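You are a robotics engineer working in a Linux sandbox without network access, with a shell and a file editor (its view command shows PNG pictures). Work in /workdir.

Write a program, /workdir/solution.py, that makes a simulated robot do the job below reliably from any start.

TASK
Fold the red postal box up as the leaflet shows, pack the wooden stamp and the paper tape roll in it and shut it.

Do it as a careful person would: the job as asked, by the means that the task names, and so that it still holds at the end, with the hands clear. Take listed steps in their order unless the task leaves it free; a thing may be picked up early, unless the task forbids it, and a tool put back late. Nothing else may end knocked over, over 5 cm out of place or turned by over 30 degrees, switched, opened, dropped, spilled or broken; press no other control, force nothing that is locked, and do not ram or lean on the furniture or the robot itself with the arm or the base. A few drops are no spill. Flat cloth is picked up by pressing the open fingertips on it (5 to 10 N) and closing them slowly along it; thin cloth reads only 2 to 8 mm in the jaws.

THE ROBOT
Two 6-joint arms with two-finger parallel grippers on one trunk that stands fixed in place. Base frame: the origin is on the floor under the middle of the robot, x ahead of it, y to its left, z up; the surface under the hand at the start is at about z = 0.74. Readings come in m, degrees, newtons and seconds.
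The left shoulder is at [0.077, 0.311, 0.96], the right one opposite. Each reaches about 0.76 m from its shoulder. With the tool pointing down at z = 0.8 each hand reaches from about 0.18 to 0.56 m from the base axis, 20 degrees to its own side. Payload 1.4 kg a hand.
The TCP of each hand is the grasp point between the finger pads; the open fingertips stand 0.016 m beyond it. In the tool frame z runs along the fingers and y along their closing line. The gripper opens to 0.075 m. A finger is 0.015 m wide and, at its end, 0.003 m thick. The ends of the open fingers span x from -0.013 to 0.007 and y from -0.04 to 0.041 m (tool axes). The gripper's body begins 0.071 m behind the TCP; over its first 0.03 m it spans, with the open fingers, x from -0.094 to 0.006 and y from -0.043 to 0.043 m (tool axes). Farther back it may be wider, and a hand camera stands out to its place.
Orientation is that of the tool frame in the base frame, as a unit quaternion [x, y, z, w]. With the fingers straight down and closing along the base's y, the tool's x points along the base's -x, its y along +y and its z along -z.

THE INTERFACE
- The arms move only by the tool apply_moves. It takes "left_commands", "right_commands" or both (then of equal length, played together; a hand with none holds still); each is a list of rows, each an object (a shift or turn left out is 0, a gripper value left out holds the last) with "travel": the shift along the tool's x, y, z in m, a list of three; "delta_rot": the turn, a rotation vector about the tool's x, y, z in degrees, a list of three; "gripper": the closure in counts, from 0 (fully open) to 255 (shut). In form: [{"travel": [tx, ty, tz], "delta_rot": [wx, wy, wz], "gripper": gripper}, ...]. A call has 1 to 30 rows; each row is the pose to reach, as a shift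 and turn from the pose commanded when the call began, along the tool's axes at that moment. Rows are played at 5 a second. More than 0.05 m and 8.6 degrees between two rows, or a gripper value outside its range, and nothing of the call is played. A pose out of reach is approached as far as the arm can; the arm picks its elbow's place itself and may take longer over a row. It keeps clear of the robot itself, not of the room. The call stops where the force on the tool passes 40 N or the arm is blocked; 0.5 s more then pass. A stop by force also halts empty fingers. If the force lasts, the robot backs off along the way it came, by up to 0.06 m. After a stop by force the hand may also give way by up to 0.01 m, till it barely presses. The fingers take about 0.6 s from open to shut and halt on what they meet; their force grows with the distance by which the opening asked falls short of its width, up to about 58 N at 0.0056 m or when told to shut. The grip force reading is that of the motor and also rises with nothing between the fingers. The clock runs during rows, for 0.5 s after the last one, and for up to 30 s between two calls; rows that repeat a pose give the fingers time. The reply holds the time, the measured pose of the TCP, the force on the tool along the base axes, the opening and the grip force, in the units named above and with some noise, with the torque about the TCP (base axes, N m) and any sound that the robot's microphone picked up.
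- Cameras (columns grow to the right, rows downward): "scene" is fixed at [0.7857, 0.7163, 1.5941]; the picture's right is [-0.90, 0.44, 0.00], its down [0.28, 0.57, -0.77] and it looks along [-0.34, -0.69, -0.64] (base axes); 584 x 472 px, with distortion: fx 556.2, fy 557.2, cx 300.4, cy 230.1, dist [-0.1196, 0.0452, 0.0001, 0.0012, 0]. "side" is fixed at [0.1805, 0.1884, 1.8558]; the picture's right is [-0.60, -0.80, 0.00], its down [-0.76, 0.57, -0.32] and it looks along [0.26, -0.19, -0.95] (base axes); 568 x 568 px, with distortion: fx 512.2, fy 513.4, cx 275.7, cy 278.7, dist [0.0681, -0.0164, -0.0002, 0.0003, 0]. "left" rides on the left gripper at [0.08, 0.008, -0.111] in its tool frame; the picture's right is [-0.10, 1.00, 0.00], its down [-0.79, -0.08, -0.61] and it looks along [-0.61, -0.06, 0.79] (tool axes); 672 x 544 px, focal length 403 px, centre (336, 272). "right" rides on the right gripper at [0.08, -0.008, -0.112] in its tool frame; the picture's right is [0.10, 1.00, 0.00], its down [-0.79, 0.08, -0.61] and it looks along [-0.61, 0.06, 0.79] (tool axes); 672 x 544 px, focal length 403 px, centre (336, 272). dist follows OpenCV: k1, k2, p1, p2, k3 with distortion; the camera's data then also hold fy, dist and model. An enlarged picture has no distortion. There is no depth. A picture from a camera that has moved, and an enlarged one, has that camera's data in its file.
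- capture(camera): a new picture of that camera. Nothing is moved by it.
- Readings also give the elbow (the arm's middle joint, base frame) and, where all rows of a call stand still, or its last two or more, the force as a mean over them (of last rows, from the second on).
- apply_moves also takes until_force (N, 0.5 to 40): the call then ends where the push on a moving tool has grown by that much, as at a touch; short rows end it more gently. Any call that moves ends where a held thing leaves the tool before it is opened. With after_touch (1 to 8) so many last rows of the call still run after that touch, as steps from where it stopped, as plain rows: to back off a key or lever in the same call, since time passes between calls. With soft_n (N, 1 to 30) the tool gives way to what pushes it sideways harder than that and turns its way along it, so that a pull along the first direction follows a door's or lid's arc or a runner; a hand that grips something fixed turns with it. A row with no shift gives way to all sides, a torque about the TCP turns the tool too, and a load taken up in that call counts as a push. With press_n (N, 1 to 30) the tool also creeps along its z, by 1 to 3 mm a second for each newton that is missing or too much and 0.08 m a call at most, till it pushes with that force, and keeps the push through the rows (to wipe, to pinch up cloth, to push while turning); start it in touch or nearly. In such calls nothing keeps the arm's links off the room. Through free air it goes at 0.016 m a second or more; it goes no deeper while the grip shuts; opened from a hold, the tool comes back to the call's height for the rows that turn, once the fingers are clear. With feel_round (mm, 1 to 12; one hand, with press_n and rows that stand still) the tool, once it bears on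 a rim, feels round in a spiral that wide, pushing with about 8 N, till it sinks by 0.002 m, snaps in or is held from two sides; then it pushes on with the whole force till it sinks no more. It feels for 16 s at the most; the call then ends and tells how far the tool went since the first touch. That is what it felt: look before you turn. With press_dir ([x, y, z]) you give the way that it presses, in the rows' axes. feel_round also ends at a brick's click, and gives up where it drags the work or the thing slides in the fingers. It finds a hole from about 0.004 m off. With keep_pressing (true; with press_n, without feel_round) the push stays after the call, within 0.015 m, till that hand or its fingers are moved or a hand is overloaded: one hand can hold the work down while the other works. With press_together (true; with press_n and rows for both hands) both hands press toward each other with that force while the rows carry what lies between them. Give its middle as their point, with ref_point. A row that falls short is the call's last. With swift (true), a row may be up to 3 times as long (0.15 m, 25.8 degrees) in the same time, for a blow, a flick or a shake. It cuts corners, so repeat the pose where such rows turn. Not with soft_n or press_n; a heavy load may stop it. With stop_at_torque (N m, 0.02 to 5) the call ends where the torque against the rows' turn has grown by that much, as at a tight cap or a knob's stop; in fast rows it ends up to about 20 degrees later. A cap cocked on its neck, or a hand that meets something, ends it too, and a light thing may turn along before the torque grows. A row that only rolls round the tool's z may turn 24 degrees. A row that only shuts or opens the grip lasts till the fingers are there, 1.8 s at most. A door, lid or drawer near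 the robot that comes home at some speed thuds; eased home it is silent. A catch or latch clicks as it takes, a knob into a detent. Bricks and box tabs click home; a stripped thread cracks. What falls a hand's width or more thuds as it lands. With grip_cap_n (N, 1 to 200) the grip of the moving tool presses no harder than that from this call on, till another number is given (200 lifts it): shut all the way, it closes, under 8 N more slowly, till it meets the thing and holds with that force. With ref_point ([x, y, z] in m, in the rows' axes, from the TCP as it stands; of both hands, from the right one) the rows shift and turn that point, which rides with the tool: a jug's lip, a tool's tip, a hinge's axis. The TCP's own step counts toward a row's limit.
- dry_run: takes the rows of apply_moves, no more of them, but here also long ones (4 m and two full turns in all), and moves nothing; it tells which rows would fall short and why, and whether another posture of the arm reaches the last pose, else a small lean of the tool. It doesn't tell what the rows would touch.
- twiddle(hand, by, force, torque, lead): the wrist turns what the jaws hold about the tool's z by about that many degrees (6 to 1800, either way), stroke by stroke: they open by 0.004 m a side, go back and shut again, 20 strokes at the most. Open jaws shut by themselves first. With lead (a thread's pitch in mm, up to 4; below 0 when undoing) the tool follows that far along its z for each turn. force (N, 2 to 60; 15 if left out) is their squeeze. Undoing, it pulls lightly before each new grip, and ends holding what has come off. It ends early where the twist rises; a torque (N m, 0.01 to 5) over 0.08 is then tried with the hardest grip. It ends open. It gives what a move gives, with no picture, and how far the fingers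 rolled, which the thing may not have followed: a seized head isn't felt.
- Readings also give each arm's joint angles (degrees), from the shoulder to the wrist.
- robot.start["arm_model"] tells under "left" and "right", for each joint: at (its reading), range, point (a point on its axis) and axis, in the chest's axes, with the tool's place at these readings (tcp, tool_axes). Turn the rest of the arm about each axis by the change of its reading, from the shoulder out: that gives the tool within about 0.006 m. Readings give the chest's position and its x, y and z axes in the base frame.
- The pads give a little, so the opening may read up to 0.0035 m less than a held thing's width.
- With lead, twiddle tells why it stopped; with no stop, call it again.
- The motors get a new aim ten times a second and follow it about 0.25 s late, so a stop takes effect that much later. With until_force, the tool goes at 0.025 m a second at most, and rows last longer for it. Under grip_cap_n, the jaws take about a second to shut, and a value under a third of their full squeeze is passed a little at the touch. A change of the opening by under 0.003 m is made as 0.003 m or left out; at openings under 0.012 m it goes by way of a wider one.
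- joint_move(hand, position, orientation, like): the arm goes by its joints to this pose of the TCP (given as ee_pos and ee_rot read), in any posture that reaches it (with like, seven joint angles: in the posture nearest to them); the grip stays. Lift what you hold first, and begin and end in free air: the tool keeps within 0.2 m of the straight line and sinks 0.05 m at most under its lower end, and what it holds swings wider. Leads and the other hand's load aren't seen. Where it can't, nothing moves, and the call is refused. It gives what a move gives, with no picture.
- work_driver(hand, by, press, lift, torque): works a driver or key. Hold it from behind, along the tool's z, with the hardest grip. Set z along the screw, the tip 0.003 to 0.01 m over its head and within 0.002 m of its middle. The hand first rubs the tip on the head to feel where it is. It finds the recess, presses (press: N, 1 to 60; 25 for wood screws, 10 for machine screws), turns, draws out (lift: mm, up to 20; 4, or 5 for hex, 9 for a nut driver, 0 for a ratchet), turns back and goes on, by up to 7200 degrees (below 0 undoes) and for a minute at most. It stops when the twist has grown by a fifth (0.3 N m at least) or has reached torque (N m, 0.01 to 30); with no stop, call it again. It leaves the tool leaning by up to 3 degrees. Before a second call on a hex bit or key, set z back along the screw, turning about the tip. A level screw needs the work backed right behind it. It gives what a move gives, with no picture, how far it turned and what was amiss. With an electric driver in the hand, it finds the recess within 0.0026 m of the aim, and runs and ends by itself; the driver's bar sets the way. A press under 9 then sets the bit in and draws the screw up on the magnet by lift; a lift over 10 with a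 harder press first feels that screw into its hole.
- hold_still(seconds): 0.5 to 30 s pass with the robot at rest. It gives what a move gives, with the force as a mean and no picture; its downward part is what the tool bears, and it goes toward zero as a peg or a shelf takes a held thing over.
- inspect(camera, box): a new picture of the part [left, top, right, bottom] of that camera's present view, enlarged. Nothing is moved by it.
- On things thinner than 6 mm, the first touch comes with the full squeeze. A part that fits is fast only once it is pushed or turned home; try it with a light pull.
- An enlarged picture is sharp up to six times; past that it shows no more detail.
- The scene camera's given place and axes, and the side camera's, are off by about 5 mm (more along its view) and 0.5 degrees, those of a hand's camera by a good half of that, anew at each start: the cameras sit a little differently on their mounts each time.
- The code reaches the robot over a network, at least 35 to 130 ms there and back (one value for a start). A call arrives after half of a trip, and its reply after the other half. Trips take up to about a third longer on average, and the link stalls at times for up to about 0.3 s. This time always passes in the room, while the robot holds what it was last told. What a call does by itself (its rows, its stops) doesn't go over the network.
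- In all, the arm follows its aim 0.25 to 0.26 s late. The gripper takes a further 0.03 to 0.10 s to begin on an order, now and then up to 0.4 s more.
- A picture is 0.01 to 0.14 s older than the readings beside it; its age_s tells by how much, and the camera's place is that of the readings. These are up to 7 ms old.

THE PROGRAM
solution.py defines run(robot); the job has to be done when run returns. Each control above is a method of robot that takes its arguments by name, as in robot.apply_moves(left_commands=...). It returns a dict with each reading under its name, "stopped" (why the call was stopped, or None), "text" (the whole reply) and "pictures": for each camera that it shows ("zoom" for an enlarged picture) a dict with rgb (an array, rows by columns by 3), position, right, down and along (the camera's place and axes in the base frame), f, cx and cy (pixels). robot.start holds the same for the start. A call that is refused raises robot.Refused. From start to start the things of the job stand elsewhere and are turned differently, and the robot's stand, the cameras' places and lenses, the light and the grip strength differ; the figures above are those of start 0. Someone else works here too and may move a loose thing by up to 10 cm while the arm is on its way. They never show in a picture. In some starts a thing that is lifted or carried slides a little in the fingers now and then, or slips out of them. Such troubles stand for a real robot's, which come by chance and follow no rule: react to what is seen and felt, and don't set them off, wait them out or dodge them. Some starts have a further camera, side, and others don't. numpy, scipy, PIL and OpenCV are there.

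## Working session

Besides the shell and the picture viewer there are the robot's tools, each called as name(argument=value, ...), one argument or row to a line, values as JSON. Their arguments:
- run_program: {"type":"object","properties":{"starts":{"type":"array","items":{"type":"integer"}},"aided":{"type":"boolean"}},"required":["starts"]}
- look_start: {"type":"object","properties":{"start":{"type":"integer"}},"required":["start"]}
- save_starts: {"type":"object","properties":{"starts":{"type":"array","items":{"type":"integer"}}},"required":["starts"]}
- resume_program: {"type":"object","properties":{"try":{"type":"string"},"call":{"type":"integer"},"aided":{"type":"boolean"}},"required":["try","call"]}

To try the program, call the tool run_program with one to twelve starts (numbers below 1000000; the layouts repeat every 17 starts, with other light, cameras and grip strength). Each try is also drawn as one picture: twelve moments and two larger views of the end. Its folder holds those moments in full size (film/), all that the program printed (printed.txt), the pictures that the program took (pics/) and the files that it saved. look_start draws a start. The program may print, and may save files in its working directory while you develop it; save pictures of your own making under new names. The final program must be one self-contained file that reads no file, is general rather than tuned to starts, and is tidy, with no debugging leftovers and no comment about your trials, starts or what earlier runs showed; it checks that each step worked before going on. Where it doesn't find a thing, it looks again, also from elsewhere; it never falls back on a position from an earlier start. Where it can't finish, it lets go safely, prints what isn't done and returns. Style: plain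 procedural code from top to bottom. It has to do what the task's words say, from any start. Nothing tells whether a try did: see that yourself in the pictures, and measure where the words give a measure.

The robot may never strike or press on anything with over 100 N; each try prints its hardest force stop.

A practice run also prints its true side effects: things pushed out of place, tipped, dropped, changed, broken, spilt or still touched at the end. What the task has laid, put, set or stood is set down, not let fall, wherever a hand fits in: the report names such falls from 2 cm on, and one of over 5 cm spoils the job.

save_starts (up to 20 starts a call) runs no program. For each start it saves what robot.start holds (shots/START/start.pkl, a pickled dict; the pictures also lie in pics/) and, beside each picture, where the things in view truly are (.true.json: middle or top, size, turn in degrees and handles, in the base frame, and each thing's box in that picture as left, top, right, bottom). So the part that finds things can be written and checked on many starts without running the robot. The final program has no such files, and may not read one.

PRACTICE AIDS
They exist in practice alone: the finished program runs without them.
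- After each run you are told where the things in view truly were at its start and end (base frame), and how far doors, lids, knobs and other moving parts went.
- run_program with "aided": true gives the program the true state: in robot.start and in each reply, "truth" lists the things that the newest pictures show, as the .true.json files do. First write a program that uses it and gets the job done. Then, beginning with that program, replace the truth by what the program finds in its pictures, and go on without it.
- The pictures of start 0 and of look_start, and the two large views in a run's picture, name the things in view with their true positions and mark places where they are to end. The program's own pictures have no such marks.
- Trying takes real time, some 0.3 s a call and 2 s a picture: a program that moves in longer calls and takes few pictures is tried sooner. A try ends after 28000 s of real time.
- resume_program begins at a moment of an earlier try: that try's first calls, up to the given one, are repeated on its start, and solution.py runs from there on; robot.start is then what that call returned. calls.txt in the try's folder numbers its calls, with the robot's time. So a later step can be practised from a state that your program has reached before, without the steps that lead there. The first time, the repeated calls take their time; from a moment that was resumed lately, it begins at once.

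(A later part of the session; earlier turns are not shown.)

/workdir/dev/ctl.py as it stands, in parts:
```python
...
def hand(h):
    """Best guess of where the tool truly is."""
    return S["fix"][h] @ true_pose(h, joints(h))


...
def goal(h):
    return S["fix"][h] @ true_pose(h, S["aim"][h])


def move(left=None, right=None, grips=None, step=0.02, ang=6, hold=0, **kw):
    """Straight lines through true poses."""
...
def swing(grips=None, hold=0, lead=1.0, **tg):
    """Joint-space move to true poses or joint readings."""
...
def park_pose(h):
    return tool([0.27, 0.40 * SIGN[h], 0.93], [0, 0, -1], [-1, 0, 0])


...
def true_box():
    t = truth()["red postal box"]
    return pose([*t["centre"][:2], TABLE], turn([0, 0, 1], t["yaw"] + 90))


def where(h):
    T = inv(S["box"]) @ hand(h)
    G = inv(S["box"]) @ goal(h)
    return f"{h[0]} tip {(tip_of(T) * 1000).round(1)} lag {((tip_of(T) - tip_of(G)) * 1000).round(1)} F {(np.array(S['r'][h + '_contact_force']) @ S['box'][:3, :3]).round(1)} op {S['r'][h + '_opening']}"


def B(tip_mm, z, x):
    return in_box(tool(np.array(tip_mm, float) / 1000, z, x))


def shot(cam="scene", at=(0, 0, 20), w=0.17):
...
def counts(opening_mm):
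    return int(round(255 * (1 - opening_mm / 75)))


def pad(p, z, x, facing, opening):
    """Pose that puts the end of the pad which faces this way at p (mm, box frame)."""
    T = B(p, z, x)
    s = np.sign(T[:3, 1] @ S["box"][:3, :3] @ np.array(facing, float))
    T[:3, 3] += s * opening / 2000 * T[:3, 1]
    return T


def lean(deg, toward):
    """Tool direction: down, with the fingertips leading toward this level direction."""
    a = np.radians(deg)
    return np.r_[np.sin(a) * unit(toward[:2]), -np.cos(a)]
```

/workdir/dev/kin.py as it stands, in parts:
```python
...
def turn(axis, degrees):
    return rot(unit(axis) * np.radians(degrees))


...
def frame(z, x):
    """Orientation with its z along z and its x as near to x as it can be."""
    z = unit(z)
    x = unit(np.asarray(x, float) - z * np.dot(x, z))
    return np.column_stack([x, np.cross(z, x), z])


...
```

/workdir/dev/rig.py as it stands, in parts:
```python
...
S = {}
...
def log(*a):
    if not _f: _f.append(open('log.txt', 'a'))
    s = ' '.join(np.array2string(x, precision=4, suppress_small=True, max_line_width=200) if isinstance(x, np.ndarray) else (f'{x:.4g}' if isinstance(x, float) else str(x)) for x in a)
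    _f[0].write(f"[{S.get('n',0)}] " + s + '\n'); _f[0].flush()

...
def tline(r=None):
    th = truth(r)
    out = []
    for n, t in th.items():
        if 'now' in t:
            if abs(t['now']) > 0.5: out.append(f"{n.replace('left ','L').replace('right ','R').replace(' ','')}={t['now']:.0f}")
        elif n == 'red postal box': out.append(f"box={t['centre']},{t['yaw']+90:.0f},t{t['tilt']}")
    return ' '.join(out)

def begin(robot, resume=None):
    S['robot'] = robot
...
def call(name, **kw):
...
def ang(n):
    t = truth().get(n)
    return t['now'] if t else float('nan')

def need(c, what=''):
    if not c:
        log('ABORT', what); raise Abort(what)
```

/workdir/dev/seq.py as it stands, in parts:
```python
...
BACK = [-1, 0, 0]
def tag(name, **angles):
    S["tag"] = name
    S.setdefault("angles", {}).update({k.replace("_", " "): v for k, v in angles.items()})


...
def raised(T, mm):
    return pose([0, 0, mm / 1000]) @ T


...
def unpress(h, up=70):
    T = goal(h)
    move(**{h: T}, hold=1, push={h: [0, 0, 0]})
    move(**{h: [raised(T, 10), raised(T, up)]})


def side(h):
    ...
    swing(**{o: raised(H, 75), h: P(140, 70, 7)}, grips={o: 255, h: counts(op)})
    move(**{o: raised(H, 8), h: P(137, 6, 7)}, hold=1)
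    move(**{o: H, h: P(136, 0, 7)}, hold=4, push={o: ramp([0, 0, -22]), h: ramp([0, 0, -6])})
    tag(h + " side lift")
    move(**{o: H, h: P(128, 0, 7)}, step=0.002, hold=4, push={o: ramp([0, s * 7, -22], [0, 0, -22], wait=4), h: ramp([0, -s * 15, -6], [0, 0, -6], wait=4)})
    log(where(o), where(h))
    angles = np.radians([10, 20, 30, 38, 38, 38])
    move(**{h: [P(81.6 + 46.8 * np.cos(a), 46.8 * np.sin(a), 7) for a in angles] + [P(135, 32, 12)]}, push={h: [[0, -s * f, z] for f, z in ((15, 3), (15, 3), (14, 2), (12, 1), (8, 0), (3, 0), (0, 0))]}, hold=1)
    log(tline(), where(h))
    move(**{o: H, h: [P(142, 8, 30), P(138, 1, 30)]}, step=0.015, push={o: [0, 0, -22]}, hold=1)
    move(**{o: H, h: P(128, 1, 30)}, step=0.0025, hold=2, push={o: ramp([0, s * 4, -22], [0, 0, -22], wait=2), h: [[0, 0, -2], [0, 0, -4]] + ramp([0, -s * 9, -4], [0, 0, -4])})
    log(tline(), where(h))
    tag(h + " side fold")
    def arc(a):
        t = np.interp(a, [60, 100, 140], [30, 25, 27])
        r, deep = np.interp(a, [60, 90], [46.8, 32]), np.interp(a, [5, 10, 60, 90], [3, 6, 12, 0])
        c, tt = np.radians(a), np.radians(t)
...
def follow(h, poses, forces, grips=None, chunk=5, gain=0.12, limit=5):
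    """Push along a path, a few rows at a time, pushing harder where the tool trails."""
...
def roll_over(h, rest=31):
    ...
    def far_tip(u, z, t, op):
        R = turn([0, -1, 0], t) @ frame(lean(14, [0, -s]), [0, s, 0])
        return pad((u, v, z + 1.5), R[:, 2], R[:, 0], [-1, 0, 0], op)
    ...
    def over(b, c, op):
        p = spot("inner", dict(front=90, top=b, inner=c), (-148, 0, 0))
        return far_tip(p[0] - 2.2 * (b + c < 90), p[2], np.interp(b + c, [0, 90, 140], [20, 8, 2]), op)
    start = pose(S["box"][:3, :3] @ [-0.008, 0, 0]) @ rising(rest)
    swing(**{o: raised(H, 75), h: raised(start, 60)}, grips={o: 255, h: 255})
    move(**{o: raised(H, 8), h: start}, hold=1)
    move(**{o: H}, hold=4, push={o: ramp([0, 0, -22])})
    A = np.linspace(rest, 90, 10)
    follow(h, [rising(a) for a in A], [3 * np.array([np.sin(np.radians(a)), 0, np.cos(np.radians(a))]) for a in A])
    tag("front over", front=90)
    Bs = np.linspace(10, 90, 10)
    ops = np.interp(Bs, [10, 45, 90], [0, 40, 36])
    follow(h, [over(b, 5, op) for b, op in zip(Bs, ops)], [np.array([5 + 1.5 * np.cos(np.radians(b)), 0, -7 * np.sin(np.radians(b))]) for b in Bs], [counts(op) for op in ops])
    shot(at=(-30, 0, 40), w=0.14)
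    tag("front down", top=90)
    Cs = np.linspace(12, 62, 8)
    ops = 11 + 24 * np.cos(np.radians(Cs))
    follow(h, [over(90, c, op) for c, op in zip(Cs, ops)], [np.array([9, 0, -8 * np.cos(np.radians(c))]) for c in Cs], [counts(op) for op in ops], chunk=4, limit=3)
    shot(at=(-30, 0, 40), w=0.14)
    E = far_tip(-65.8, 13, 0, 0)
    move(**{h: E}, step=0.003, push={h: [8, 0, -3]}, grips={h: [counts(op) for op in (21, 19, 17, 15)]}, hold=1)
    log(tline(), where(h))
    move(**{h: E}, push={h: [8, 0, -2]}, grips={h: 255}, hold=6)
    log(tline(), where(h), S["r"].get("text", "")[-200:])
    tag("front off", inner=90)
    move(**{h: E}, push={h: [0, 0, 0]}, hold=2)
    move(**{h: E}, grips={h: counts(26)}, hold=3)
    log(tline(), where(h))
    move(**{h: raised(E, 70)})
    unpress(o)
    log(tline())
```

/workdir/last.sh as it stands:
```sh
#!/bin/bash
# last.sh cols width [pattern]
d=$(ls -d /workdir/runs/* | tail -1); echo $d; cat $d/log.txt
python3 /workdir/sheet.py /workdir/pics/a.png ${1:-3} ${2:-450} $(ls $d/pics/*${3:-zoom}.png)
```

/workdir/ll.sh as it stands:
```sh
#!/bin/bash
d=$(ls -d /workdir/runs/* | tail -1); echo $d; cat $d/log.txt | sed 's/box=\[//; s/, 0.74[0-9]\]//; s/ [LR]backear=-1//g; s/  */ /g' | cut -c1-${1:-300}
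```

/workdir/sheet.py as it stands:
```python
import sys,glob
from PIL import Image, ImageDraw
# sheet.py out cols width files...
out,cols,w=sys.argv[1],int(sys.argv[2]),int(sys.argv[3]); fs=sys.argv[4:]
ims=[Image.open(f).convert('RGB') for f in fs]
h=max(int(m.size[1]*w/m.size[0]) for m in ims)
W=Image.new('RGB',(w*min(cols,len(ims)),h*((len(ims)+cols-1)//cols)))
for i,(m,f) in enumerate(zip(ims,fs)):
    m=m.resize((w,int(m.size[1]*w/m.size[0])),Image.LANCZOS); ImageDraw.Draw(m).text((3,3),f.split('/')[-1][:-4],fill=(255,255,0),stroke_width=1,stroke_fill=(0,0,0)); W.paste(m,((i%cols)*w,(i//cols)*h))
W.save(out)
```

resume_program(
  try="009_start0",
  call=36,
  aided=true,
)

```text
start 0: the program ran to its end; ended at 227 s after 68 calls; force stops 0; side effects: kit box inner is still touched; picture: runs/029_start0/film.png
truly, at the start (base frame, m): red postal box middle [0.389, -0.012, 0.741], turned -97.0 degrees; wooden stamp middle [0.374, 0.184, 0.749], turned -5.0 degrees; red postal box inside top [0.391, -0.012, 0.743], turned -97.0 degrees; paper tape roll middle [0.388, -0.258, 0.749], turned 84.0 degrees; red postal box right side middle [0.375, -0.117, 0.741], turned to -0.0 degrees (shut 90.0, open 0.0); red postal box right front ear middle [0.281, -0.104, 0.741], turned to -0.0 degrees (shut 90.0, open 0.0); red postal box right back ear middle [0.467, -0.128, 0.741], turned to 0.0 degrees (shut 90.0, open 0.0); red postal box front wall middle [0.296, 0.0, 0.741], turned to -0.0 degrees (shut 90.0, open 0.0); red postal box wall top middle [0.269, 0.003, 0.741], turned to -0.0 degrees (shut 90.0, open 0.0); red postal box back wall middle [0.481, -0.024, 0.741], turned to -0.0 degrees (shut 90.0, open 0.0); red postal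 box right lid wing middle [0.559, -0.13, 0.741], turned to 0.0 degrees (shut 90.0, open 0.0); red postal box inner wall middle [0.242, 0.007, 0.741], turned to 0.0 degrees (shut 90.0, open 0.0); red postal box lid middle [0.569, -0.035, 0.741], turned to 0.0 degrees (shut 90.0, open 0.0); red postal box left side middle [0.402, 0.093, 0.741], turned to -0.0 degrees (shut 90.0, open 0.0); red postal box left front ear middle [0.308, 0.105, 0.741], turned to -0.0 degrees (shut 90.0, open 0.0); red postal box left back ear middle [0.494, 0.081, 0.741], turned to 0.0 degrees (shut 90.0, open 0.0)
truly, at the end (base frame, m): red postal box middle [0.394, -0.01, 0.741], turned -96.0 degrees; wooden stamp middle [0.374, 0.184, 0.749], turned -5.0 degrees; red postal box inside top [0.396, -0.01, 0.743], turned -96.0 degrees; paper tape roll middle [0.388, -0.258, 0.749], turned 84.0 degrees; red postal box inner wall middle [0.332, -0.003, 0.809], turned to 2.9 degrees (shut 90.0, open 0.0); red postal box wall top middle [0.313, -0.001, 0.79], turned to 60.5 degrees (shut 90.0, open 0.0); red postal box right front ear middle [0.322, -0.056, 0.767], turned to 87.5 degrees (shut 90.0, open 0.0); red postal box left side middle [0.403, 0.073, 0.766], turned to 85.5 degrees (shut 90.0, open 0.0); red postal box left back ear middle [0.495, 0.066, 0.765], turned to -5.6 degrees (shut 90.0, open 0.0); red postal box front wall middle [0.318, -0.001, 0.764], turned to 71.7 degrees (shut 90.0, open 0.0); red postal box right side middle [0.385, -0.092, 0.766], turned to 86.9 degrees (shut 90.0, open 0.0); red postal box back wall middle [0.487, -0.02, 0.742], turned to 0.0 degrees (shut 90.0, open 0.0); red postal box left front ear middle [0.333, 0.052, 0.768], turned to 87.1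 degrees (shut 90.0, open 0.0); red postal box right back ear middle [0.477, -0.104, 0.765], turned to -5.3 degrees (shut 90.0, open 0.0); red postal box lid middle [0.574, -0.029, 0.742], turned to -0.0 degrees (shut 90.0, open 0.0); red postal box left lid wing middle [0.587, 0.065, 0.742], turned to 0.0 degrees (shut 90.0, open 0.0)
truly, parts that move: red postal box right side turns from 90 (shut) to 0 (open) degrees: -0 at the start, -0 to 145.3 on the way, 86.9 at the end; red postal box right front ear turns from 90 (shut) to 0 (open) degrees: -0 at the start, -25.4 to 151.3 on the way, 87.5 at the end; red postal box right back ear turns from 90 (shut) to 0 (open) degrees: 0 at the start, -25.4 to 0 on the way, -5.3 at the end; red postal box front wall turns from 90 (shut) to 0 (open) degrees: -0 at the start, -0 to 91.2 on the way, 71.7 at the end; red postal box wall top turns from 90 (shut) to 0 (open) degrees: -0 at the start, -0 to 88.8 on the way, 60.5 at the end; red postal box back wall turns from 90 (shut) to 0 (open) degrees: -0 at the start, -1 to 2.5 on the way, 0 at the end; red postal box right lid wing turns from 90 (shut) to 0 (open) degrees: 0 at the start, 0 to 0.1 on the way, 0.1 at the end; red postal box inner wall turns from 90 (shut) to 0 (open) degrees: 0 at the start, 0 to 13.1 on the way, 2.9 at the end
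```

```bash
cd /workdir; ./last.sh 4 380 >/dev/null; ./ll.sh 230
```

```text
/workdir/runs/029_start0
[40] l tip [-10.8 18.9 -1.6] lag [-5.8 0.9 -3.6] F [ 0. 7.8 21.9] op 0.0 r tip [ -1.4 -100.7 2. ] lag [-1.4 6.5 -0.6] F [ -5.3 -13.4 5.8] op 0.0429
[41] 0.389, -0.012,-7,t0 Rside=10 r tip [ 2.1 -113.9 35.2] lag [ 2.1 0.6 -1.2] F [ 3.4 1.1 -1.7] op 0.042
[43] 0.389, -0.012,-7,t0 Rside=12 r tip [ 3.6 -101.7 11.5] lag [ 3.6 8.2 -0. ] F [-2. -4.8 4.1] op 0.0422
[44] 0.389, -0.012,-7,t0 Rside=1400 Rfrontear=-10 r tip [ 1.9 -34.7 29.8] lag [1.9 1.1 1.6] F [-2.6 -5.4 13.6] op 0.0418
[45] 0.389, -0.012,-7,t0 Rside=145 Rbackear=-25 Rfrontear=-25 r tip [ 1.8 -33.1 27.9] lag [ 1.8 2.8 -0.3] F [-1.1 -5.3 11.1] op 0.0419
[48] 0.389, -0.012,-7,t0 Rside=86 Rfrontear=-111
[52] r tip [ -7.1 -23.8 -1.4] lag [-2.1 -5.8 -3.4] F [-0.1 -7.5 25.4] op 0.0 l tip [-1.3 99.5 1.7] lag [-1.3 -7.6 -0.9] F [-0.1 12.9 5.2] op 0.0426
[53] 0.389, -0.012,-7,t0 Lside=15 Rside=86 Rfrontear=-111 l tip [ -2.1 116.3 34.8] lag [-2.1 1.9 -1.5] F [ 3. -1.1 -1.2] op 0.0416
[55] 0.389, -0.012,-7,t0 Lside=18 Rside=86 Rfrontear=-111 l tip [ 2. 96.7 11.7] lag [ 2. -13.1 0.3] F [0.6 2.6 1.7] op 0.0419
[56] 0.389, -0.012,-7,t0 Lside=139 Rside=86 Lbackear=-7 Lfrontear=-7 Rfrontear=-111 l tip [-0.3 36.6 27.4] lag [-0.3 0.7 -0.7] F [-2. 6.2 12.6] op 0.0415
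[57] 0.389, -0.012,-7,t0 Lside=143 Rside=86 Lbackear=-20 Lfrontear=-20 Rfrontear=-111 l tip [-0.4 35.1 25.8] lag [-0.4 -0.8 -2.4] F [-1.5 7.1 11.3] op 0.0416
[60] 0.389, -0.012,-7,t0 Lside=85 Rside=86 Lfrontear=-7 Lbackear=-7 Rfrontear=-111
[64] 90 0.389, -0.012,-7,t0 Rfrontear=65 Lside=85 Lbackear=-7 Rside=87 Lfrontear=-71 r tip [-88.9 -52.9 23.4] lag [-11.4 -11.7 -8.5] F [-2.7 -3.9 -1.3] op 0.0
[65] 160 0.389, -0.012,-7,t0 Rfrontear=151 Lside=85 Rside=88 Lbackear=-71 Lfrontear=-7 r tip [-33.3 -57.1 34.2] lag [-3.7 1.2 1.5] F [-3.2 -1.1 0.5] op 0.0
[68] 0.389, -0.012,-7,t0 Rfrontear=85 Lside=85 Lbackear=-7 Rside=81 Lfrontear=-71
[72] 90 0.389, -0.012,-7,t0 Lfrontear=62 Rside=811 Lside=84 Rfrontear=85 Lbackear=-7 l tip [-89.4 50.1 24.6] lag [-11.9 8.9 -7.3] F [-2.6 3.5 -1.1] op 0.0
[73] 160 0.389, -0.012,-7,t0 Lfrontear=154 Lside=81 Rside=811 Rfrontear=85 Lbackear=-7 l tip [-36.1 57.9 33. ] lag [-6.5 -0.4 0.4] F [-2.5 1.2 0.6] op 0.0
[76] 0.389, -0.012,-7,t0 Lfrontear=86 Rside=811 Lside=77 Rfrontear=85 Lbackear=-7
[79] 0.39, -0.009,-7,t0 Rside=86 Lside=85 Rfrontear=85 Lfrontear=86 l tip [43.8 82.2 21.6] lag [-1.2 -0.9 -0.2] F [-3. 0.2 -0.1] op 0.0021 r tip [ 43. -83.6 21.7] lag [-2. -0.6 -0. ] F [-3.8 -1.9 -0.3] op 0.0021
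[80] 0.38, -0.007, 0.773],-7,t28 Rbackear=-2 Rside=85 Lside=85 backwall=-1 Rfrontear=84 Lfrontear=86 frontwall=28 l tip [19.8 81.7 72.1] lag [-9. -1.4 -4. ] F [ 2.2 -1.8 2. ] op 0.0021 r tip [ 19.9 -81.9 71.8] lag [-8.9 1.1 -4.3] 
[81] 0.386, -0.008, 0.802],-7,t61 Rside=86 Lside=85 backwall=-1 Rfrontear=86 Lfrontear=85 frontwall=61 l tip [ -1.4 81.7 112.9] lag [-5. -1.3 -1.1] F [-0.1 -0.9 5.1] op 0.0021 r tip [ -1.2 -81.7 111.6] lag [-4.9 1.3 -2.4] F [0.3 1
[85] 0.39, -0.009,-7,t0 Rbackear=-5 Lbackear=-6 Rside=86 Lside=86 Rfrontear=84 Lfrontear=85 frontwall=28 walltop=1
[89] 0.392, -0.009,-7,t0 innerwall=5 Lside=86 Lbackear=-6 walltop=6 Rfrontear=84 frontwall=56 Lfrontear=85 Rside=85 Rbackear=-5 r tip [-120.1 -40.4 80.2] lag [2.1 1.6 9.1] F [-2.4 -0.3 1.7] op 0.0 [-0.3 -0.2 -1.1]
[90] 0.392, -0.009,-7,t0 innerwall=8 Lside=85 walltop=10 Lbackear=-6 Rfrontear=91 frontwall=91 Lfrontear=91 Rside=84 Rbackear=-5 r tip [-60.8 -41.8 81.2] lag [ 0.8 0.2 -0.1] F [-4.4 -0.9 1.1] op 0.0 [-0.3 -0.2 -1.1]
[91] 0.393, -0.01,-6,t0 innerwall=13 Lside=84 walltop=42 Rfrontear=100 Lbackear=-6 frontwall=91 Rside=84 Lfrontear=100 Rbackear=-5 r tip [-49.7 -40.8 71.1] lag [18.6 1.2 3.7] F [-3.3 -2.3 3.4] op 0.0396 [-2.2 -0.1 -0.4]
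[92] 0.393, -0.01,-6,t0 innerwall=13 Rfrontear=98 walltop=65 Lside=85 Lbackear=-6 frontwall=91 Rside=85 Lfrontear=98 Rbackear=-5 r tip [-43.2 -41. 55.1] lag [12.9 1. 7.3] F [-3.7 -1.8 9.9] op 0.0369 [-3.8 -0.3 -1.3]
[94] 0.393, -0.01,-6,t0 innerwall=12 Rfrontear=98 walltop=70 Lside=86 Lbackear=-6 frontwall=91 Rside=86 Lfrontear=98 Rbackear=-5 r tip [-40.7 -41.1 53.2] lag [16.3 0.9 15.7] F [-9.4 -2.6 13.8] op 0.0317 [-2. -0.1 -1.9]
[95] 0.393, -0.01,-6,t0 innerwall=9 Rfrontear=98 walltop=75 Lside=87 Lbackear=-6 frontwall=91 Rside=87 Lfrontear=98 Rbackear=-5 r tip [-45.1 -40.4 51. ] lag [15.9 1.6 21.3] F [-5.2 -2.8 17.7] op 0.0226 [-3. -0.3 -3. ]
[97] 0.393, -0.01,-6,t0 Rfrontear=99 innerwall=7 walltop=81 Lside=88 Lbackear=-6 frontwall=91 Rside=88 Lfrontear=99 Rbackear=-5 r tip [-47.2 -40.3 49.2] lag [18.6 1.7 34.7] F [-9.5 -4.4 23.3] op 0.0154
[98] 0.393, -0.01,-6,t0 Rfrontear=99 walltop=84 innerwall=7 Lside=88 frontwall=91 Lbackear=-6 Rside=88 Lfrontear=99 Rbackear=-5 r tip [-53. -39.4 48.1] lag [12.8 2.6 33.6] F [-8.8 -4.2 22.6] op 0.0 0.2061, 1.1961]
right joints allow a turn about the tool's z of: [160.0, -80.0]
chest position: [-0.0009, -0.0002, 0.9601]
chest axes: [[1.0, 0.0, 0.0008], [0.0, 1.0, 0.0001], [-0.0008, -0.0001, 1.0]]
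[100] 0.393, -0.01,-6,t0 innerwall=7 Rfrontear=92 walltop=89 Lside=88 Lbackear=-6 frontwall=86 Rside=88 Lfrontear=93 Rbackear=-5 r tip [-49.4 -37.5 48.9] lag [16.4 4.5 34.4] F [-0.5 -4. 21.8] op 0.0259
[103] 0.394, -0.01,-6,t0 innerwall=3 walltop=60 Rfrontear=88 Lside=86 Lbackear=-6 frontwall=72 Rside=87 Lfrontear=87 Rbackear=-5
```

```bash
cd /workdir; python3 - <<'E'
s=open('dev/seq.py').read()
a=s.index('    tag("front over", front=90)'); b=s.index('    E = far_tip(-65.8')
s=s[:a]+'''    tag("front over", front=90)
    Bs = np.linspace(12, 84, 9)
    ops = np.interp(Bs, [12, 40], [10, 58])
    follow(h, [over(b, 10, op) for b, op in zip(Bs, ops)], [6.5 * np.array([np.cos(np.radians(b + 10)), 0, -np.sin(np.radians(b + 10))]) for b in Bs], [counts(op) for op in ops], chunk=3)
    tag("front down", top=90)
    ops = np.array([52, 46, 40, 34, 31])
    follow(h, [over(86, 12, op) for op in ops], [[f, 0, -9] for f in (0, 0, 1, 2, 3)], [counts(op) for op in ops])
    Cs = np.linspace(20, 62, 6)
    ops = 11 + 22 * np.cos(np.radians(Cs))
    follow(h, [over(90, c, op) for c, op in zip(Cs, ops)], [np.array([6, 0, -3 - 8 * np.cos(np.radians(c))]) for c in Cs], [counts(op) for op in ops], chunk=3, limit=3)
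    shot(at=(-30, 0, 40), w=0.14)
    need(ang("inner wall") > 35)
'''+s[b:]
s=s.replace("(-148, 0, 0))","(-145, 0, 0))").replace("np.interp(b + c, [0, 90, 140], [20, 8, 2])","np.interp(b + c, [0, 95, 125], [20, 14, 0])")
s=s.replace('''log(tline(), where(h), S["r"].get("text", "")[-200:])''','log(tline(), where(h))')
s=s.replace("move(**{h: raised(E, 70)})","move(**{h: raised(E, 80)}, hold=1)")
open('dev/seq.py','w').write(s)
s=open('dev/rig.py').read()
s=s.replace('''            if abs(t['now']) > 0.5: out.append''','''            if abs(t['now'] - S.setdefault('told', {}).get(n, 0)) > 1.5:
                S['told'][n] = t['now']; out.append''')
s=s.replace('''        elif n == 'red postal box': out.append(f"box={t['centre']},{t['yaw']+90:.0f},t{t['tilt']}")''','''        elif n == 'red postal box':
            b = f"box={t['centre'][0]:.3f},{t['centre'][1]:.3f},{t['yaw']+90:.0f},t{t['tilt']}"
            if S.get('toldbox') != b: out.insert(0, b)
            S['toldbox'] = b''')
open('dev/rig.py','w').write(s)
E
cat > ll.sh <<'E'
#!/bin/bash
d=$(ls -d /workdir/runs/* | tail -1); echo $d; cat $d/log.txt | sed 's/  */ /g; s/\[ /[/g; s/ \]/]/g' | cut -c1-${1:-300}
E
cat > solution.py <<'E'
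import sys; sys.path.insert(0,'/workdir/dev')
from seq import *
def run(robot):
    begin(robot,(29,85))
    try:
        S['box']=true_box()
        roll_over('right',ang('front wall')); shot()
    except Abort:
        pass
E
```

```text
(no output)
```

resume_program(
  try="029_start0",
  call=85,
  aided=true,
)

```text
start 0: the program ran to its end; ended at 228 s after 20 calls; force stops 0; side effects: none; picture: runs/030_start0/film.png
truly, at the start (base frame, m): red postal box middle [0.389, -0.012, 0.741], turned -97.0 degrees; wooden stamp middle [0.374, 0.184, 0.749], turned -5.0 degrees; red postal box inside top [0.391, -0.012, 0.743], turned -97.0 degrees; paper tape roll middle [0.388, -0.258, 0.749], turned 84.0 degrees; red postal box right side middle [0.375, -0.117, 0.741], turned to -0.0 degrees (shut 90.0, open 0.0); red postal box right front ear middle [0.281, -0.104, 0.741], turned to -0.0 degrees (shut 90.0, open 0.0); red postal box right back ear middle [0.467, -0.128, 0.741], turned to 0.0 degrees (shut 90.0, open 0.0); red postal box front wall middle [0.296, 0.0, 0.741], turned to -0.0 degrees (shut 90.0, open 0.0); red postal box wall top middle [0.269, 0.003, 0.741], turned to -0.0 degrees (shut 90.0, open 0.0); red postal box back wall middle [0.481, -0.024, 0.741], turned to -0.0 degrees (shut 90.0, open 0.0); red postal box right lid wing middle [0.559, -0.13, 0.741], turned to 0.0 degrees (shut 90.0, open 0.0); red postal box inner wall middle [0.242, 0.007, 0.741], turned to 0.0 degrees (shut 90.0, open 0.0); red postal box lid middle [0.569, -0.035, 0.741], turned to 0.0 degrees (shut 90.0, open 0.0); red postal box left side middle [0.402, 0.093, 0.741], turned to -0.0 degrees (shut 90.0, open 0.0); red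 postal box left front ear middle [0.308, 0.105, 0.741], turned to -0.0 degrees (shut 90.0, open 0.0); red postal box left back ear middle [0.494, 0.081, 0.741], turned to 0.0 degrees (shut 90.0, open 0.0)
truly, at the end (base frame, m): red postal box middle [0.392, -0.01, 0.741], turned -96.0 degrees; wooden stamp middle [0.374, 0.184, 0.749], turned -5.0 degrees; red postal box inside top [0.394, -0.01, 0.743], turned -96.0 degrees; paper tape roll middle [0.388, -0.258, 0.749], turned 84.0 degrees; red postal box inner wall middle [0.314, -0.002, 0.8], turned to 41.3 degrees (shut 90.0, open 0.0); red postal box left side middle [0.401, 0.073, 0.766], turned to 85.5 degrees (shut 90.0, open 0.0); red postal box right front ear middle [0.319, -0.056, 0.767], turned to 84.8 degrees (shut 90.0, open 0.0); red postal box left back ear middle [0.494, 0.065, 0.765], turned to -5.6 degrees (shut 90.0, open 0.0); red postal box wall top middle [0.295, 0.001, 0.783], turned to 49.4 degrees (shut 90.0, open 0.0); red postal box front wall middle [0.309, -0.001, 0.761], turned to 51.8 degrees (shut 90.0, open 0.0); red postal box back wall middle [0.485, -0.02, 0.742], turned to 0.3 degrees (shut 90.0, open 0.0); red postal box right side middle [0.383, -0.092, 0.766], turned to 86.7 degrees (shut 90.0, open 0.0); red postal box left front ear middle [0.331, 0.051, 0.768], turned to 86.2 degrees (shut 90.0, open 0.0); red postal box right back ear middle [0.475, -0.105, 0.765], turned to -5.3 degrees (shut 90.0, open 0.0); red postal box lid middle [0.573, -0.03, 0.742], turned to -0.4 degrees (shut 90.0, open 0.0); red postal box left lid wing middle [0.586, 0.065, 0.742], turned to 0.0 degrees (shut 90.0, open 0.0)
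truly, parts that move: red postal box right side turns from 90 (shut) to 0 (open) degrees: -0 at the start, -0 to 145.3 on the way, 86.7 at the end; red postal box right front ear turns from 90 (shut) to 0 (open) degrees: -0 at the start, -25.4 to 151.3 on the way, 84.8 at the end; red postal box right back ear turns from 90 (shut) to 0 (open) degrees: 0 at the start, -25.4 to 0 on the way, -5.3 at the end; red postal box front wall turns from 90 (shut) to 0 (open) degrees: -0 at the start, -0 to 91.2 on the way, 51.8 at the end; red postal box wall top turns from 90 (shut) to 0 (open) degrees: -0 at the start, -0 to 88.4 on the way, 49.4 at the end; red postal box back wall turns from 90 (shut) to 0 (open) degrees: -0 at the start, -1 to 2.5 on the way, 0.3 at the end; red postal box right lid wing turns from 90 (shut) to 0 (open) degrees: 0 at the start, 0 to 0.1 on the way, 0.1 at the end; red postal box inner wall turns from 90 (shut) to 0 (open) degrees: 0 at the start, 0 to 77.7 on the way, 41.3 at the end
```

```bash
cd /workdir; ./last.sh 2 500 >/dev/null; ./ll.sh 230
```

```text
/workdir/runs/030_start0
[89] box=0.391,-0.009,-7,t0 innerwall=6 Lside=86 Lbackear=-6 walltop=6 Rfrontear=84 frontwall=57 Lfrontear=85 Rside=85 Rbackear=-5 r tip [-118.8 -40.3 78.8] lag [3.4 1.8 7.6] F [-2.5 -0.9 -0.3] op 0.0 [-0.4 -0.2 -0.9]
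[90] innerwall=8 walltop=11 Rfrontear=91 frontwall=91 Lfrontear=91 r tip [-61.4 -41.6 81.2] lag [0.1 0.4 -0.1] F [-2.7 0.8 1.5] op 0.0 [-0.4 -0.3 -0.9]
[91] box=0.392,-0.010,-6,t0 innerwall=13 walltop=30 Rfrontear=99 Lfrontear=100 r tip [-64. -42.1 71.5] lag [11. -0.1 3.9] F [-0.7 0.6 5.6] op 0.0408 [-1.3 0. -0.5]
[92] Rfrontear=96 walltop=53 Lfrontear=96 r tip [-69.1 -44. 54.9] lag [5.6 -2. -1.2] F [-0.6 0.6 3.6] op 0.058 [-2. 0.3 -0.3]
[93] Rfrontear=90 walltop=86 Lside=88 frontwall=84 Rside=88 Lfrontear=91 r tip [-74.7 -45.1 40.7] lag [-5.2 -3.1 -3.6] F [-0.3 -0.1 7.1] op 0.0581 [-1.4 0.6 0.1]
[94] Rfrontear=94 walltop=83 frontwall=91 Lfrontear=97 r tip [-55.2 -45.3 42.4] lag [1.2 -3.3 -3.9] F [-3.5 0.7 7.2] op 0.0321 [-0.1 0.4 0.5]
[95] walltop=78 innerwall=38 r tip [-54.3 -45.5 38.7] lag [4.7 -3.5 -0.5] F [-9.1 -3. 11.2] op 0.0294 [-0.6 0.4 0.1]
[96] walltop=87 innerwall=47 Lfrontear=93 r tip [-58.2 -44.9 35.7] lag [3.8 -2.9 3.] F [-4. -0.2 10.8] op 0.0223 [-1. 0.8 -0.3]
[98] Rfrontear=92 innerwall=71 r tip [-60.7 -43.7 30.2] lag [5.1 -1.7 15.7] F [-8.3 -3. 13.3] op 0.0154
[99] walltop=85 innerwall=76 r tip [-60.7 -43.7 30.] lag [5.1 -1.7 15.5] F [-10.6 -3.4 14.2] op 0.0141
[101] Rfrontear=90 innerwall=70 frontwall=88 walltop=84 Lfrontear=89 r tip [-61.2 -39.6 18.1] lag [4.6 2.4 3.6] F [-0.1 -0.9 2.9] op 0.026
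[104] innerwall=41 Lside=86 Rfrontear=85 walltop=49 frontwall=52 Lfrontear=86
```

```bash
cd /workdir; cat > solution.py <<'E'
import sys; sys.path.insert(0,'/workdir/dev')
from seq import *
def run(robot):
    begin(robot,(30,99))
    h='right'; s=-1; v=-42
    def far_tip(u, z, t, op):
        R = turn([0, -1, 0], t) @ frame(lean(14, [0, -s]), [0, s, 0])
        return pad((u, v, z + 1.5), R[:, 2], R[:, 0], [-1, 0, 0], op)
    log(S['r']['right_grip_force'])
    call('hold_still',seconds=3); log(tline(),where(h),S['r']['right_grip_force'])
    for z in (11,9):
        E=far_tip(-65.8,z,0,0); O=far_tip(-57,z,0,0)
        move(**{h:O},grips={h:counts(27)},push={h:[3,0,-3]},hold=4); log(tline(),where(h))
        move(**{h:E},grips={h:255},push={h:[4,0,0]},hold=8); log(tline(),where(h),S['r']['right_grip_force'], S['r'].get('sound'))
        if S['r']['right_opening']<0.0105: break
    move(**{h:E},push={h:[0,0,0]},hold=1)
    move(**{h:E},grips={h:counts(30)},hold=3); log(tline(),where(h))
    move(**{h:raised(E,80)},hold=1)
    unpress('left'); log(tline())
    swing(left=park_pose('left'),right=park_pose('right'))
    shot(w=0.13)
E
```

```text
(no output)
```

resume_program(
  try="030_start0",
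  call=99,
  aided=true,
)

```text
start 0: the program ran to its end; ended at 238 s after 10 calls; force stops 0; side effects: none; picture: runs/031_start0/film.png
truly, at the start (base frame, m): red postal box middle [0.389, -0.012, 0.741], turned -97.0 degrees; wooden stamp middle [0.374, 0.184, 0.749], turned -5.0 degrees; red postal box inside top [0.391, -0.012, 0.743], turned -97.0 degrees; paper tape roll middle [0.388, -0.258, 0.749], turned 84.0 degrees; red postal box right side middle [0.375, -0.117, 0.741], turned to -0.0 degrees (shut 90.0, open 0.0); red postal box right front ear middle [0.281, -0.104, 0.741], turned to -0.0 degrees (shut 90.0, open 0.0); red postal box right back ear middle [0.467, -0.128, 0.741], turned to 0.0 degrees (shut 90.0, open 0.0); red postal box front wall middle [0.296, 0.0, 0.741], turned to -0.0 degrees (shut 90.0, open 0.0); red postal box wall top middle [0.269, 0.003, 0.741], turned to -0.0 degrees (shut 90.0, open 0.0); red postal box back wall middle [0.481, -0.024, 0.741], turned to -0.0 degrees (shut 90.0, open 0.0); red postal box right lid wing middle [0.559, -0.13, 0.741], turned to 0.0 degrees (shut 90.0, open 0.0); red postal box inner wall middle [0.242, 0.007, 0.741], turned to 0.0 degrees (shut 90.0, open 0.0); red postal box lid middle [0.569, -0.035, 0.741], turned to 0.0 degrees (shut 90.0, open 0.0); red postal box left side middle [0.402, 0.093, 0.741], turned to -0.0 degrees (shut 90.0, open 0.0); red postal box left front ear middle [0.308, 0.105, 0.741], turned to -0.0 degrees (shut 90.0, open 0.0); red postal box left back ear middle [0.494, 0.081, 0.741], turned to 0.0 degrees (shut 90.0, open 0.0)
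truly, at the end (base frame, m): red postal box middle [0.393, -0.01, 0.741], turned -96.0 degrees; wooden stamp middle [0.374, 0.184, 0.749], turned -5.0 degrees; red postal box inside top [0.395, -0.01, 0.743], turned -96.0 degrees; paper tape roll middle [0.388, -0.258, 0.749], turned 84.0 degrees; red postal box right side middle [0.384, -0.093, 0.766], turned to 86.8 degrees (shut 90.0, open 0.0); red postal box right front ear middle [0.319, -0.057, 0.767], turned to 84.8 degrees (shut 90.0, open 0.0); red postal box right back ear middle [0.476, -0.105, 0.765], turned to -5.3 degrees (shut 90.0, open 0.0); red postal box left side middle [0.402, 0.073, 0.766], turned to 85.6 degrees (shut 90.0, open 0.0); red postal box left front ear middle [0.331, 0.051, 0.768], turned to 86.2 degrees (shut 90.0, open 0.0); red postal box inner wall middle [0.319, -0.003, 0.793], turned to 62.7 degrees (shut 90.0, open 0.0); red postal box wall top middle [0.295, 0.0, 0.783], turned to 48.6 degrees (shut 90.0, open 0.0); red postal box front wall middle [0.309, -0.002, 0.761], turned to 52.0 degrees (shut 90.0, open 0.0); red postal box left back ear middle [0.494, 0.066, 0.765], turned to -5.6 degrees (shut 90.0, open 0.0); red postal box right lid wing middle [0.566, -0.124, 0.742], turned to 0.1 degrees (shut 90.0, open 0.0)
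truly, parts that move: red postal box right side turns from 90 (shut) to 0 (open) degrees: -0 at the start, -0 to 89.1 on the way, 86.8 at the end; red postal box right front ear turns from 90 (shut) to 0 (open) degrees: -0 at the start, -0 to 99 on the way, 84.8 at the end; red postal box right back ear turns from 90 (shut) to 0 (open) degrees: 0 at the start, -5.3 to 0 on the way, -5.3 at the end; red postal box front wall turns from 90 (shut) to 0 (open) degrees: -0 at the start, -0 to 91.2 on the way, 52 at the end; red postal box wall top turns from 90 (shut) to 0 (open) degrees: -0 at the start, -0 to 88.4 on the way, 48.6 at the end; red postal box back wall turns from 90 (shut) to 0 (open) degrees: -0 at the start, -0 to 0.2 on the way, 0.1 at the end; red postal box right lid wing turns from 90 (shut) to 0 (open) degrees: 0 at the start, 0 to 0.1 on the way, 0.1 at the end; red postal box inner wall turns from 90 (shut) to 0 (open) degrees: 0 at the start, 0 to 108.9 on the way, 62.7 at the end
```

```bash
cd /workdir; ./last.sh 1 600 >/dev/null; ./ll.sh 230
```

```text
/workdir/runs/031_start0
[99] 54.4
[100] box=0.393,-0.010,-6,t0 walltop=84 innerwall=78 r tip [-60.9 -44. 29.8] lag [4.9 -2. 15.3] F [-10.2 -2.4 15.1] op 0.0139 53.4
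[101] Rfrontear=90 innerwall=70 Lfrontear=91 r tip [-56. -42.4 14.9] lag [1. -0.4 2.4] F [-3.9 -1.5 4.7] op 0.0273
[102] innerwall=109 walltop=71 r tip [-64. -42.5 16.1] lag [1.8 -0.5 3.6] F [-2.4 1. 1.7] op 0.0085 49.3 None
[104] walltop=70 r tip [-65.2 -40.3 14.2] lag [0.6 1.7 1.7] F [-0. -0.7 0.1] op 0.0295
[107] innerwall=63 Lside=86 Rfrontear=85 walltop=49 frontwall=52 Lfrontear=86
```

```bash
cd /workdir; cat > solution.py <<'E'
import sys; sys.path.insert(0,'/workdir/dev')
from seq import *
def run(robot):
    begin(robot,(31,102))
    h='right'; o='left'; s=-1
    E=goal(h)
    def st(x): log(x,tline(),ang('wall top'),ang('inner wall'),where(h),S['r']['right_grip_force'])
    move(**{h:E},grips={h:255},push={h:[2,0,-8]},hold=4,grip_cap_n=10); st('cap')
    move(**{h:E},push={h:[2,0,-20]},hold=6); st('drag')
    move(**{h:hand(h)},push={h:[2,0,0]},hold=2); st('ease')
    unpress(o,80)
    T=B((-66,58,50),lean(18,[0,s]),BACK)
    move(**{o:[raised(T,35),raised(T,6)]},hold=1)
    for f in (10,20,30):
        move(**{o:T},push={o:[0,0,-f]},hold=5); st(f); log(where(o))
    move(**{h:goal(h)},grips={h:counts(28)},hold=4,grip_cap_n=200); st('open')
    unpress(o,40); st('off')
    move(**{h:raised(goal(h),80)},hold=1)
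    swing(left=park_pose('left'),right=park_pose('right')); st('end')
    shot(w=0.13)
E
```

```text
(no output)
```

resume_program(
  try="031_start0",
  call=102,
  aided=true,
)

```text
start 0: the program ran to its end; ended at 253 s after 15 calls; force stops 0; side effects: none; picture: runs/032_start0/film.png
truly, at the start (base frame, m): red postal box middle [0.389, -0.012, 0.741], turned -97.0 degrees; wooden stamp middle [0.374, 0.184, 0.749], turned -5.0 degrees; red postal box inside top [0.391, -0.012, 0.743], turned -97.0 degrees; paper tape roll middle [0.388, -0.258, 0.749], turned 84.0 degrees; red postal box right side middle [0.375, -0.117, 0.741], turned to -0.0 degrees (shut 90.0, open 0.0); red postal box right front ear middle [0.281, -0.104, 0.741], turned to -0.0 degrees (shut 90.0, open 0.0); red postal box right back ear middle [0.467, -0.128, 0.741], turned to 0.0 degrees (shut 90.0, open 0.0); red postal box front wall middle [0.296, 0.0, 0.741], turned to -0.0 degrees (shut 90.0, open 0.0); red postal box wall top middle [0.269, 0.003, 0.741], turned to -0.0 degrees (shut 90.0, open 0.0); red postal box back wall middle [0.481, -0.024, 0.741], turned to -0.0 degrees (shut 90.0, open 0.0); red postal box right lid wing middle [0.559, -0.13, 0.741], turned to 0.0 degrees (shut 90.0, open 0.0); red postal box inner wall middle [0.242, 0.007, 0.741], turned to 0.0 degrees (shut 90.0, open 0.0); red postal box lid middle [0.569, -0.035, 0.741], turned to 0.0 degrees (shut 90.0, open 0.0); red postal box left side middle [0.402, 0.093, 0.741], turned to -0.0 degrees (shut 90.0, open 0.0); red postal box left front ear middle [0.308, 0.105, 0.741], turned to -0.0 degrees (shut 90.0, open 0.0); red postal box left back ear middle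 [0.494, 0.081, 0.741], turned to 0.0 degrees (shut 90.0, open 0.0)
truly, at the end (base frame, m): red postal box middle [0.399, -0.011, 0.742], turned -96.0 degrees; wooden stamp middle [0.374, 0.184, 0.749], turned -5.0 degrees; red postal box inside top [0.401, -0.011, 0.743], turned -96.0 degrees; paper tape roll middle [0.388, -0.258, 0.749], turned 84.0 degrees; red postal box right side middle [0.39, -0.092, 0.766], turned to 89.1 degrees (shut 90.0, open 0.0); red postal box right back ear middle [0.482, -0.105, 0.765], turned to -5.3 degrees (shut 90.0, open 0.0); red postal box left side middle [0.408, 0.07, 0.766], turned to 89.1 degrees (shut 90.0, open 0.0); red postal box wall top middle [0.333, -0.004, 0.79], turned to 88.0 degrees (shut 90.0, open 0.0); red postal box front wall middle [0.33, -0.004, 0.766], turned to 89.4 degrees (shut 90.0, open 0.0); red postal box inner wall middle [0.337, -0.004, 0.766], turned to 91.2 degrees (shut 90.0, open 0.0); red postal box left back ear middle [0.5, 0.063, 0.765], turned to -5.6 degrees (shut 90.0, open 0.0)
truly, parts that move: red postal box right side turns from 90 (shut) to 0 (open) degrees: -0 at the start, -0 to 89.1 on the way, 89.1 at the end; red postal box right front ear turns from 90 (shut) to 0 (open) degrees: -0 at the start, -0 to 92 on the way, 89.6 at the end; red postal box right back ear turns from 90 (shut) to 0 (open) degrees: 0 at the start, -5.3 to 0 on the way, -5.3 at the end; red postal box front wall turns from 90 (shut) to 0 (open) degrees: -0 at the start, -0 to 90.6 on the way, 89.4 at the end; red postal box wall top turns from 90 (shut) to 0 (open) degrees: -0 at the start, -0 to 88 on the way, 88 at the end; red postal box back wall turns from 90 (shut) to 0 (open) degrees: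 -0 at the start, -1.2 to 0.2 on the way, -0 at the end; red postal box right lid wing turns from 90 (shut) to 0 (open) degrees: 0 at the start, 0 to 0.1 on the way, 0.1 at the end; red postal box inner wall turns from 90 (shut) to 0 (open) degrees: 0 at the start, 0 to 108.8 on the way, 91.2 at the end
```

```bash
cd /workdir; ./last.sh 1 600 >/dev/null; ./ll.sh 230
```

```text
/workdir/runs/032_start0
[103] cap innerwall=109 walltop=71 71.3 108.8 r tip [-65. -43.2 15.2] lag [0.8 -1.2 2.7] F [-0.5 -0.4 8.3] op 0.009 14.4
[104] drag innerwall=105 walltop=75 74.9 105.4 r tip [-65.6 -44.3 12.4] lag [0.2 -2.3 -0.1] F [-1.9 0.8 14.8] op 0.0092 12.1
[105] ease 75 105.3 r tip [-64.6 -42.3 14.7] lag [1. 2. 2.3] F [-0.1 1.5 0.3] op 0.0092 12.2
[109] 10 box=0.399,-0.010,-6,t2 innerwall=103 walltop=77 77.4 102.9 r tip [-59.6 -41.7 15.2] lag [5.9 2.6 2.7] F [2.2 1.7 -1.4] op 0.0092 12.2
[109] l tip [-69.1 61.4 49.1] lag [-3.1 3.4 -0.9] F [0.2 1. 11.6] op 0.0
[110] KEY heard click, click
[110] 20 innerwall=99 walltop=81 81.4 99 r tip [-59.6 -41.7 15.2] lag [5.9 2.6 2.7] F [0.3 1.1 -1.6] op 0.0092 12.2
[110] l tip [-69.5 62.4 47.4] lag [-3.5 4.4 -2.6] F [-0.3 0.2 21.3] op 0.0
[111] 30 innerwall=97 walltop=83 83.4 97.1 r tip [-59.6 -41.7 15.1] lag [5.9 2.6 2.6] F [1.2 0.8 -1.7] op 0.0092 12.3
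[111] l tip [-73.5 64.7 42.] lag [-7.5 6.7 -8.] F [1.3 -0.8 27.6] op 0.0
[112] open box=0.399,-0.010,-6,t1 innerwall=91 walltop=88 87.9 91.3 r tip [-67.9 -43.1 14.3] lag [-2.3 1.2 1.8] F [-2. -1.3 1.] op 0.0282 0.1
[114] off box=0.399,-0.011,-6,t0 88 91.2 r tip [-67.8 -42.9 14.3] lag [-2.3 1.4 1.8] F [-1.2 -2.1 -0.3] op 0.0282 0.1
[116] end 88 91.2 r tip [-74.2 -402.6 192.] lag [-2.7 0.1 2.] F [1.4 -0. -0.2] op 0.0282 0
```

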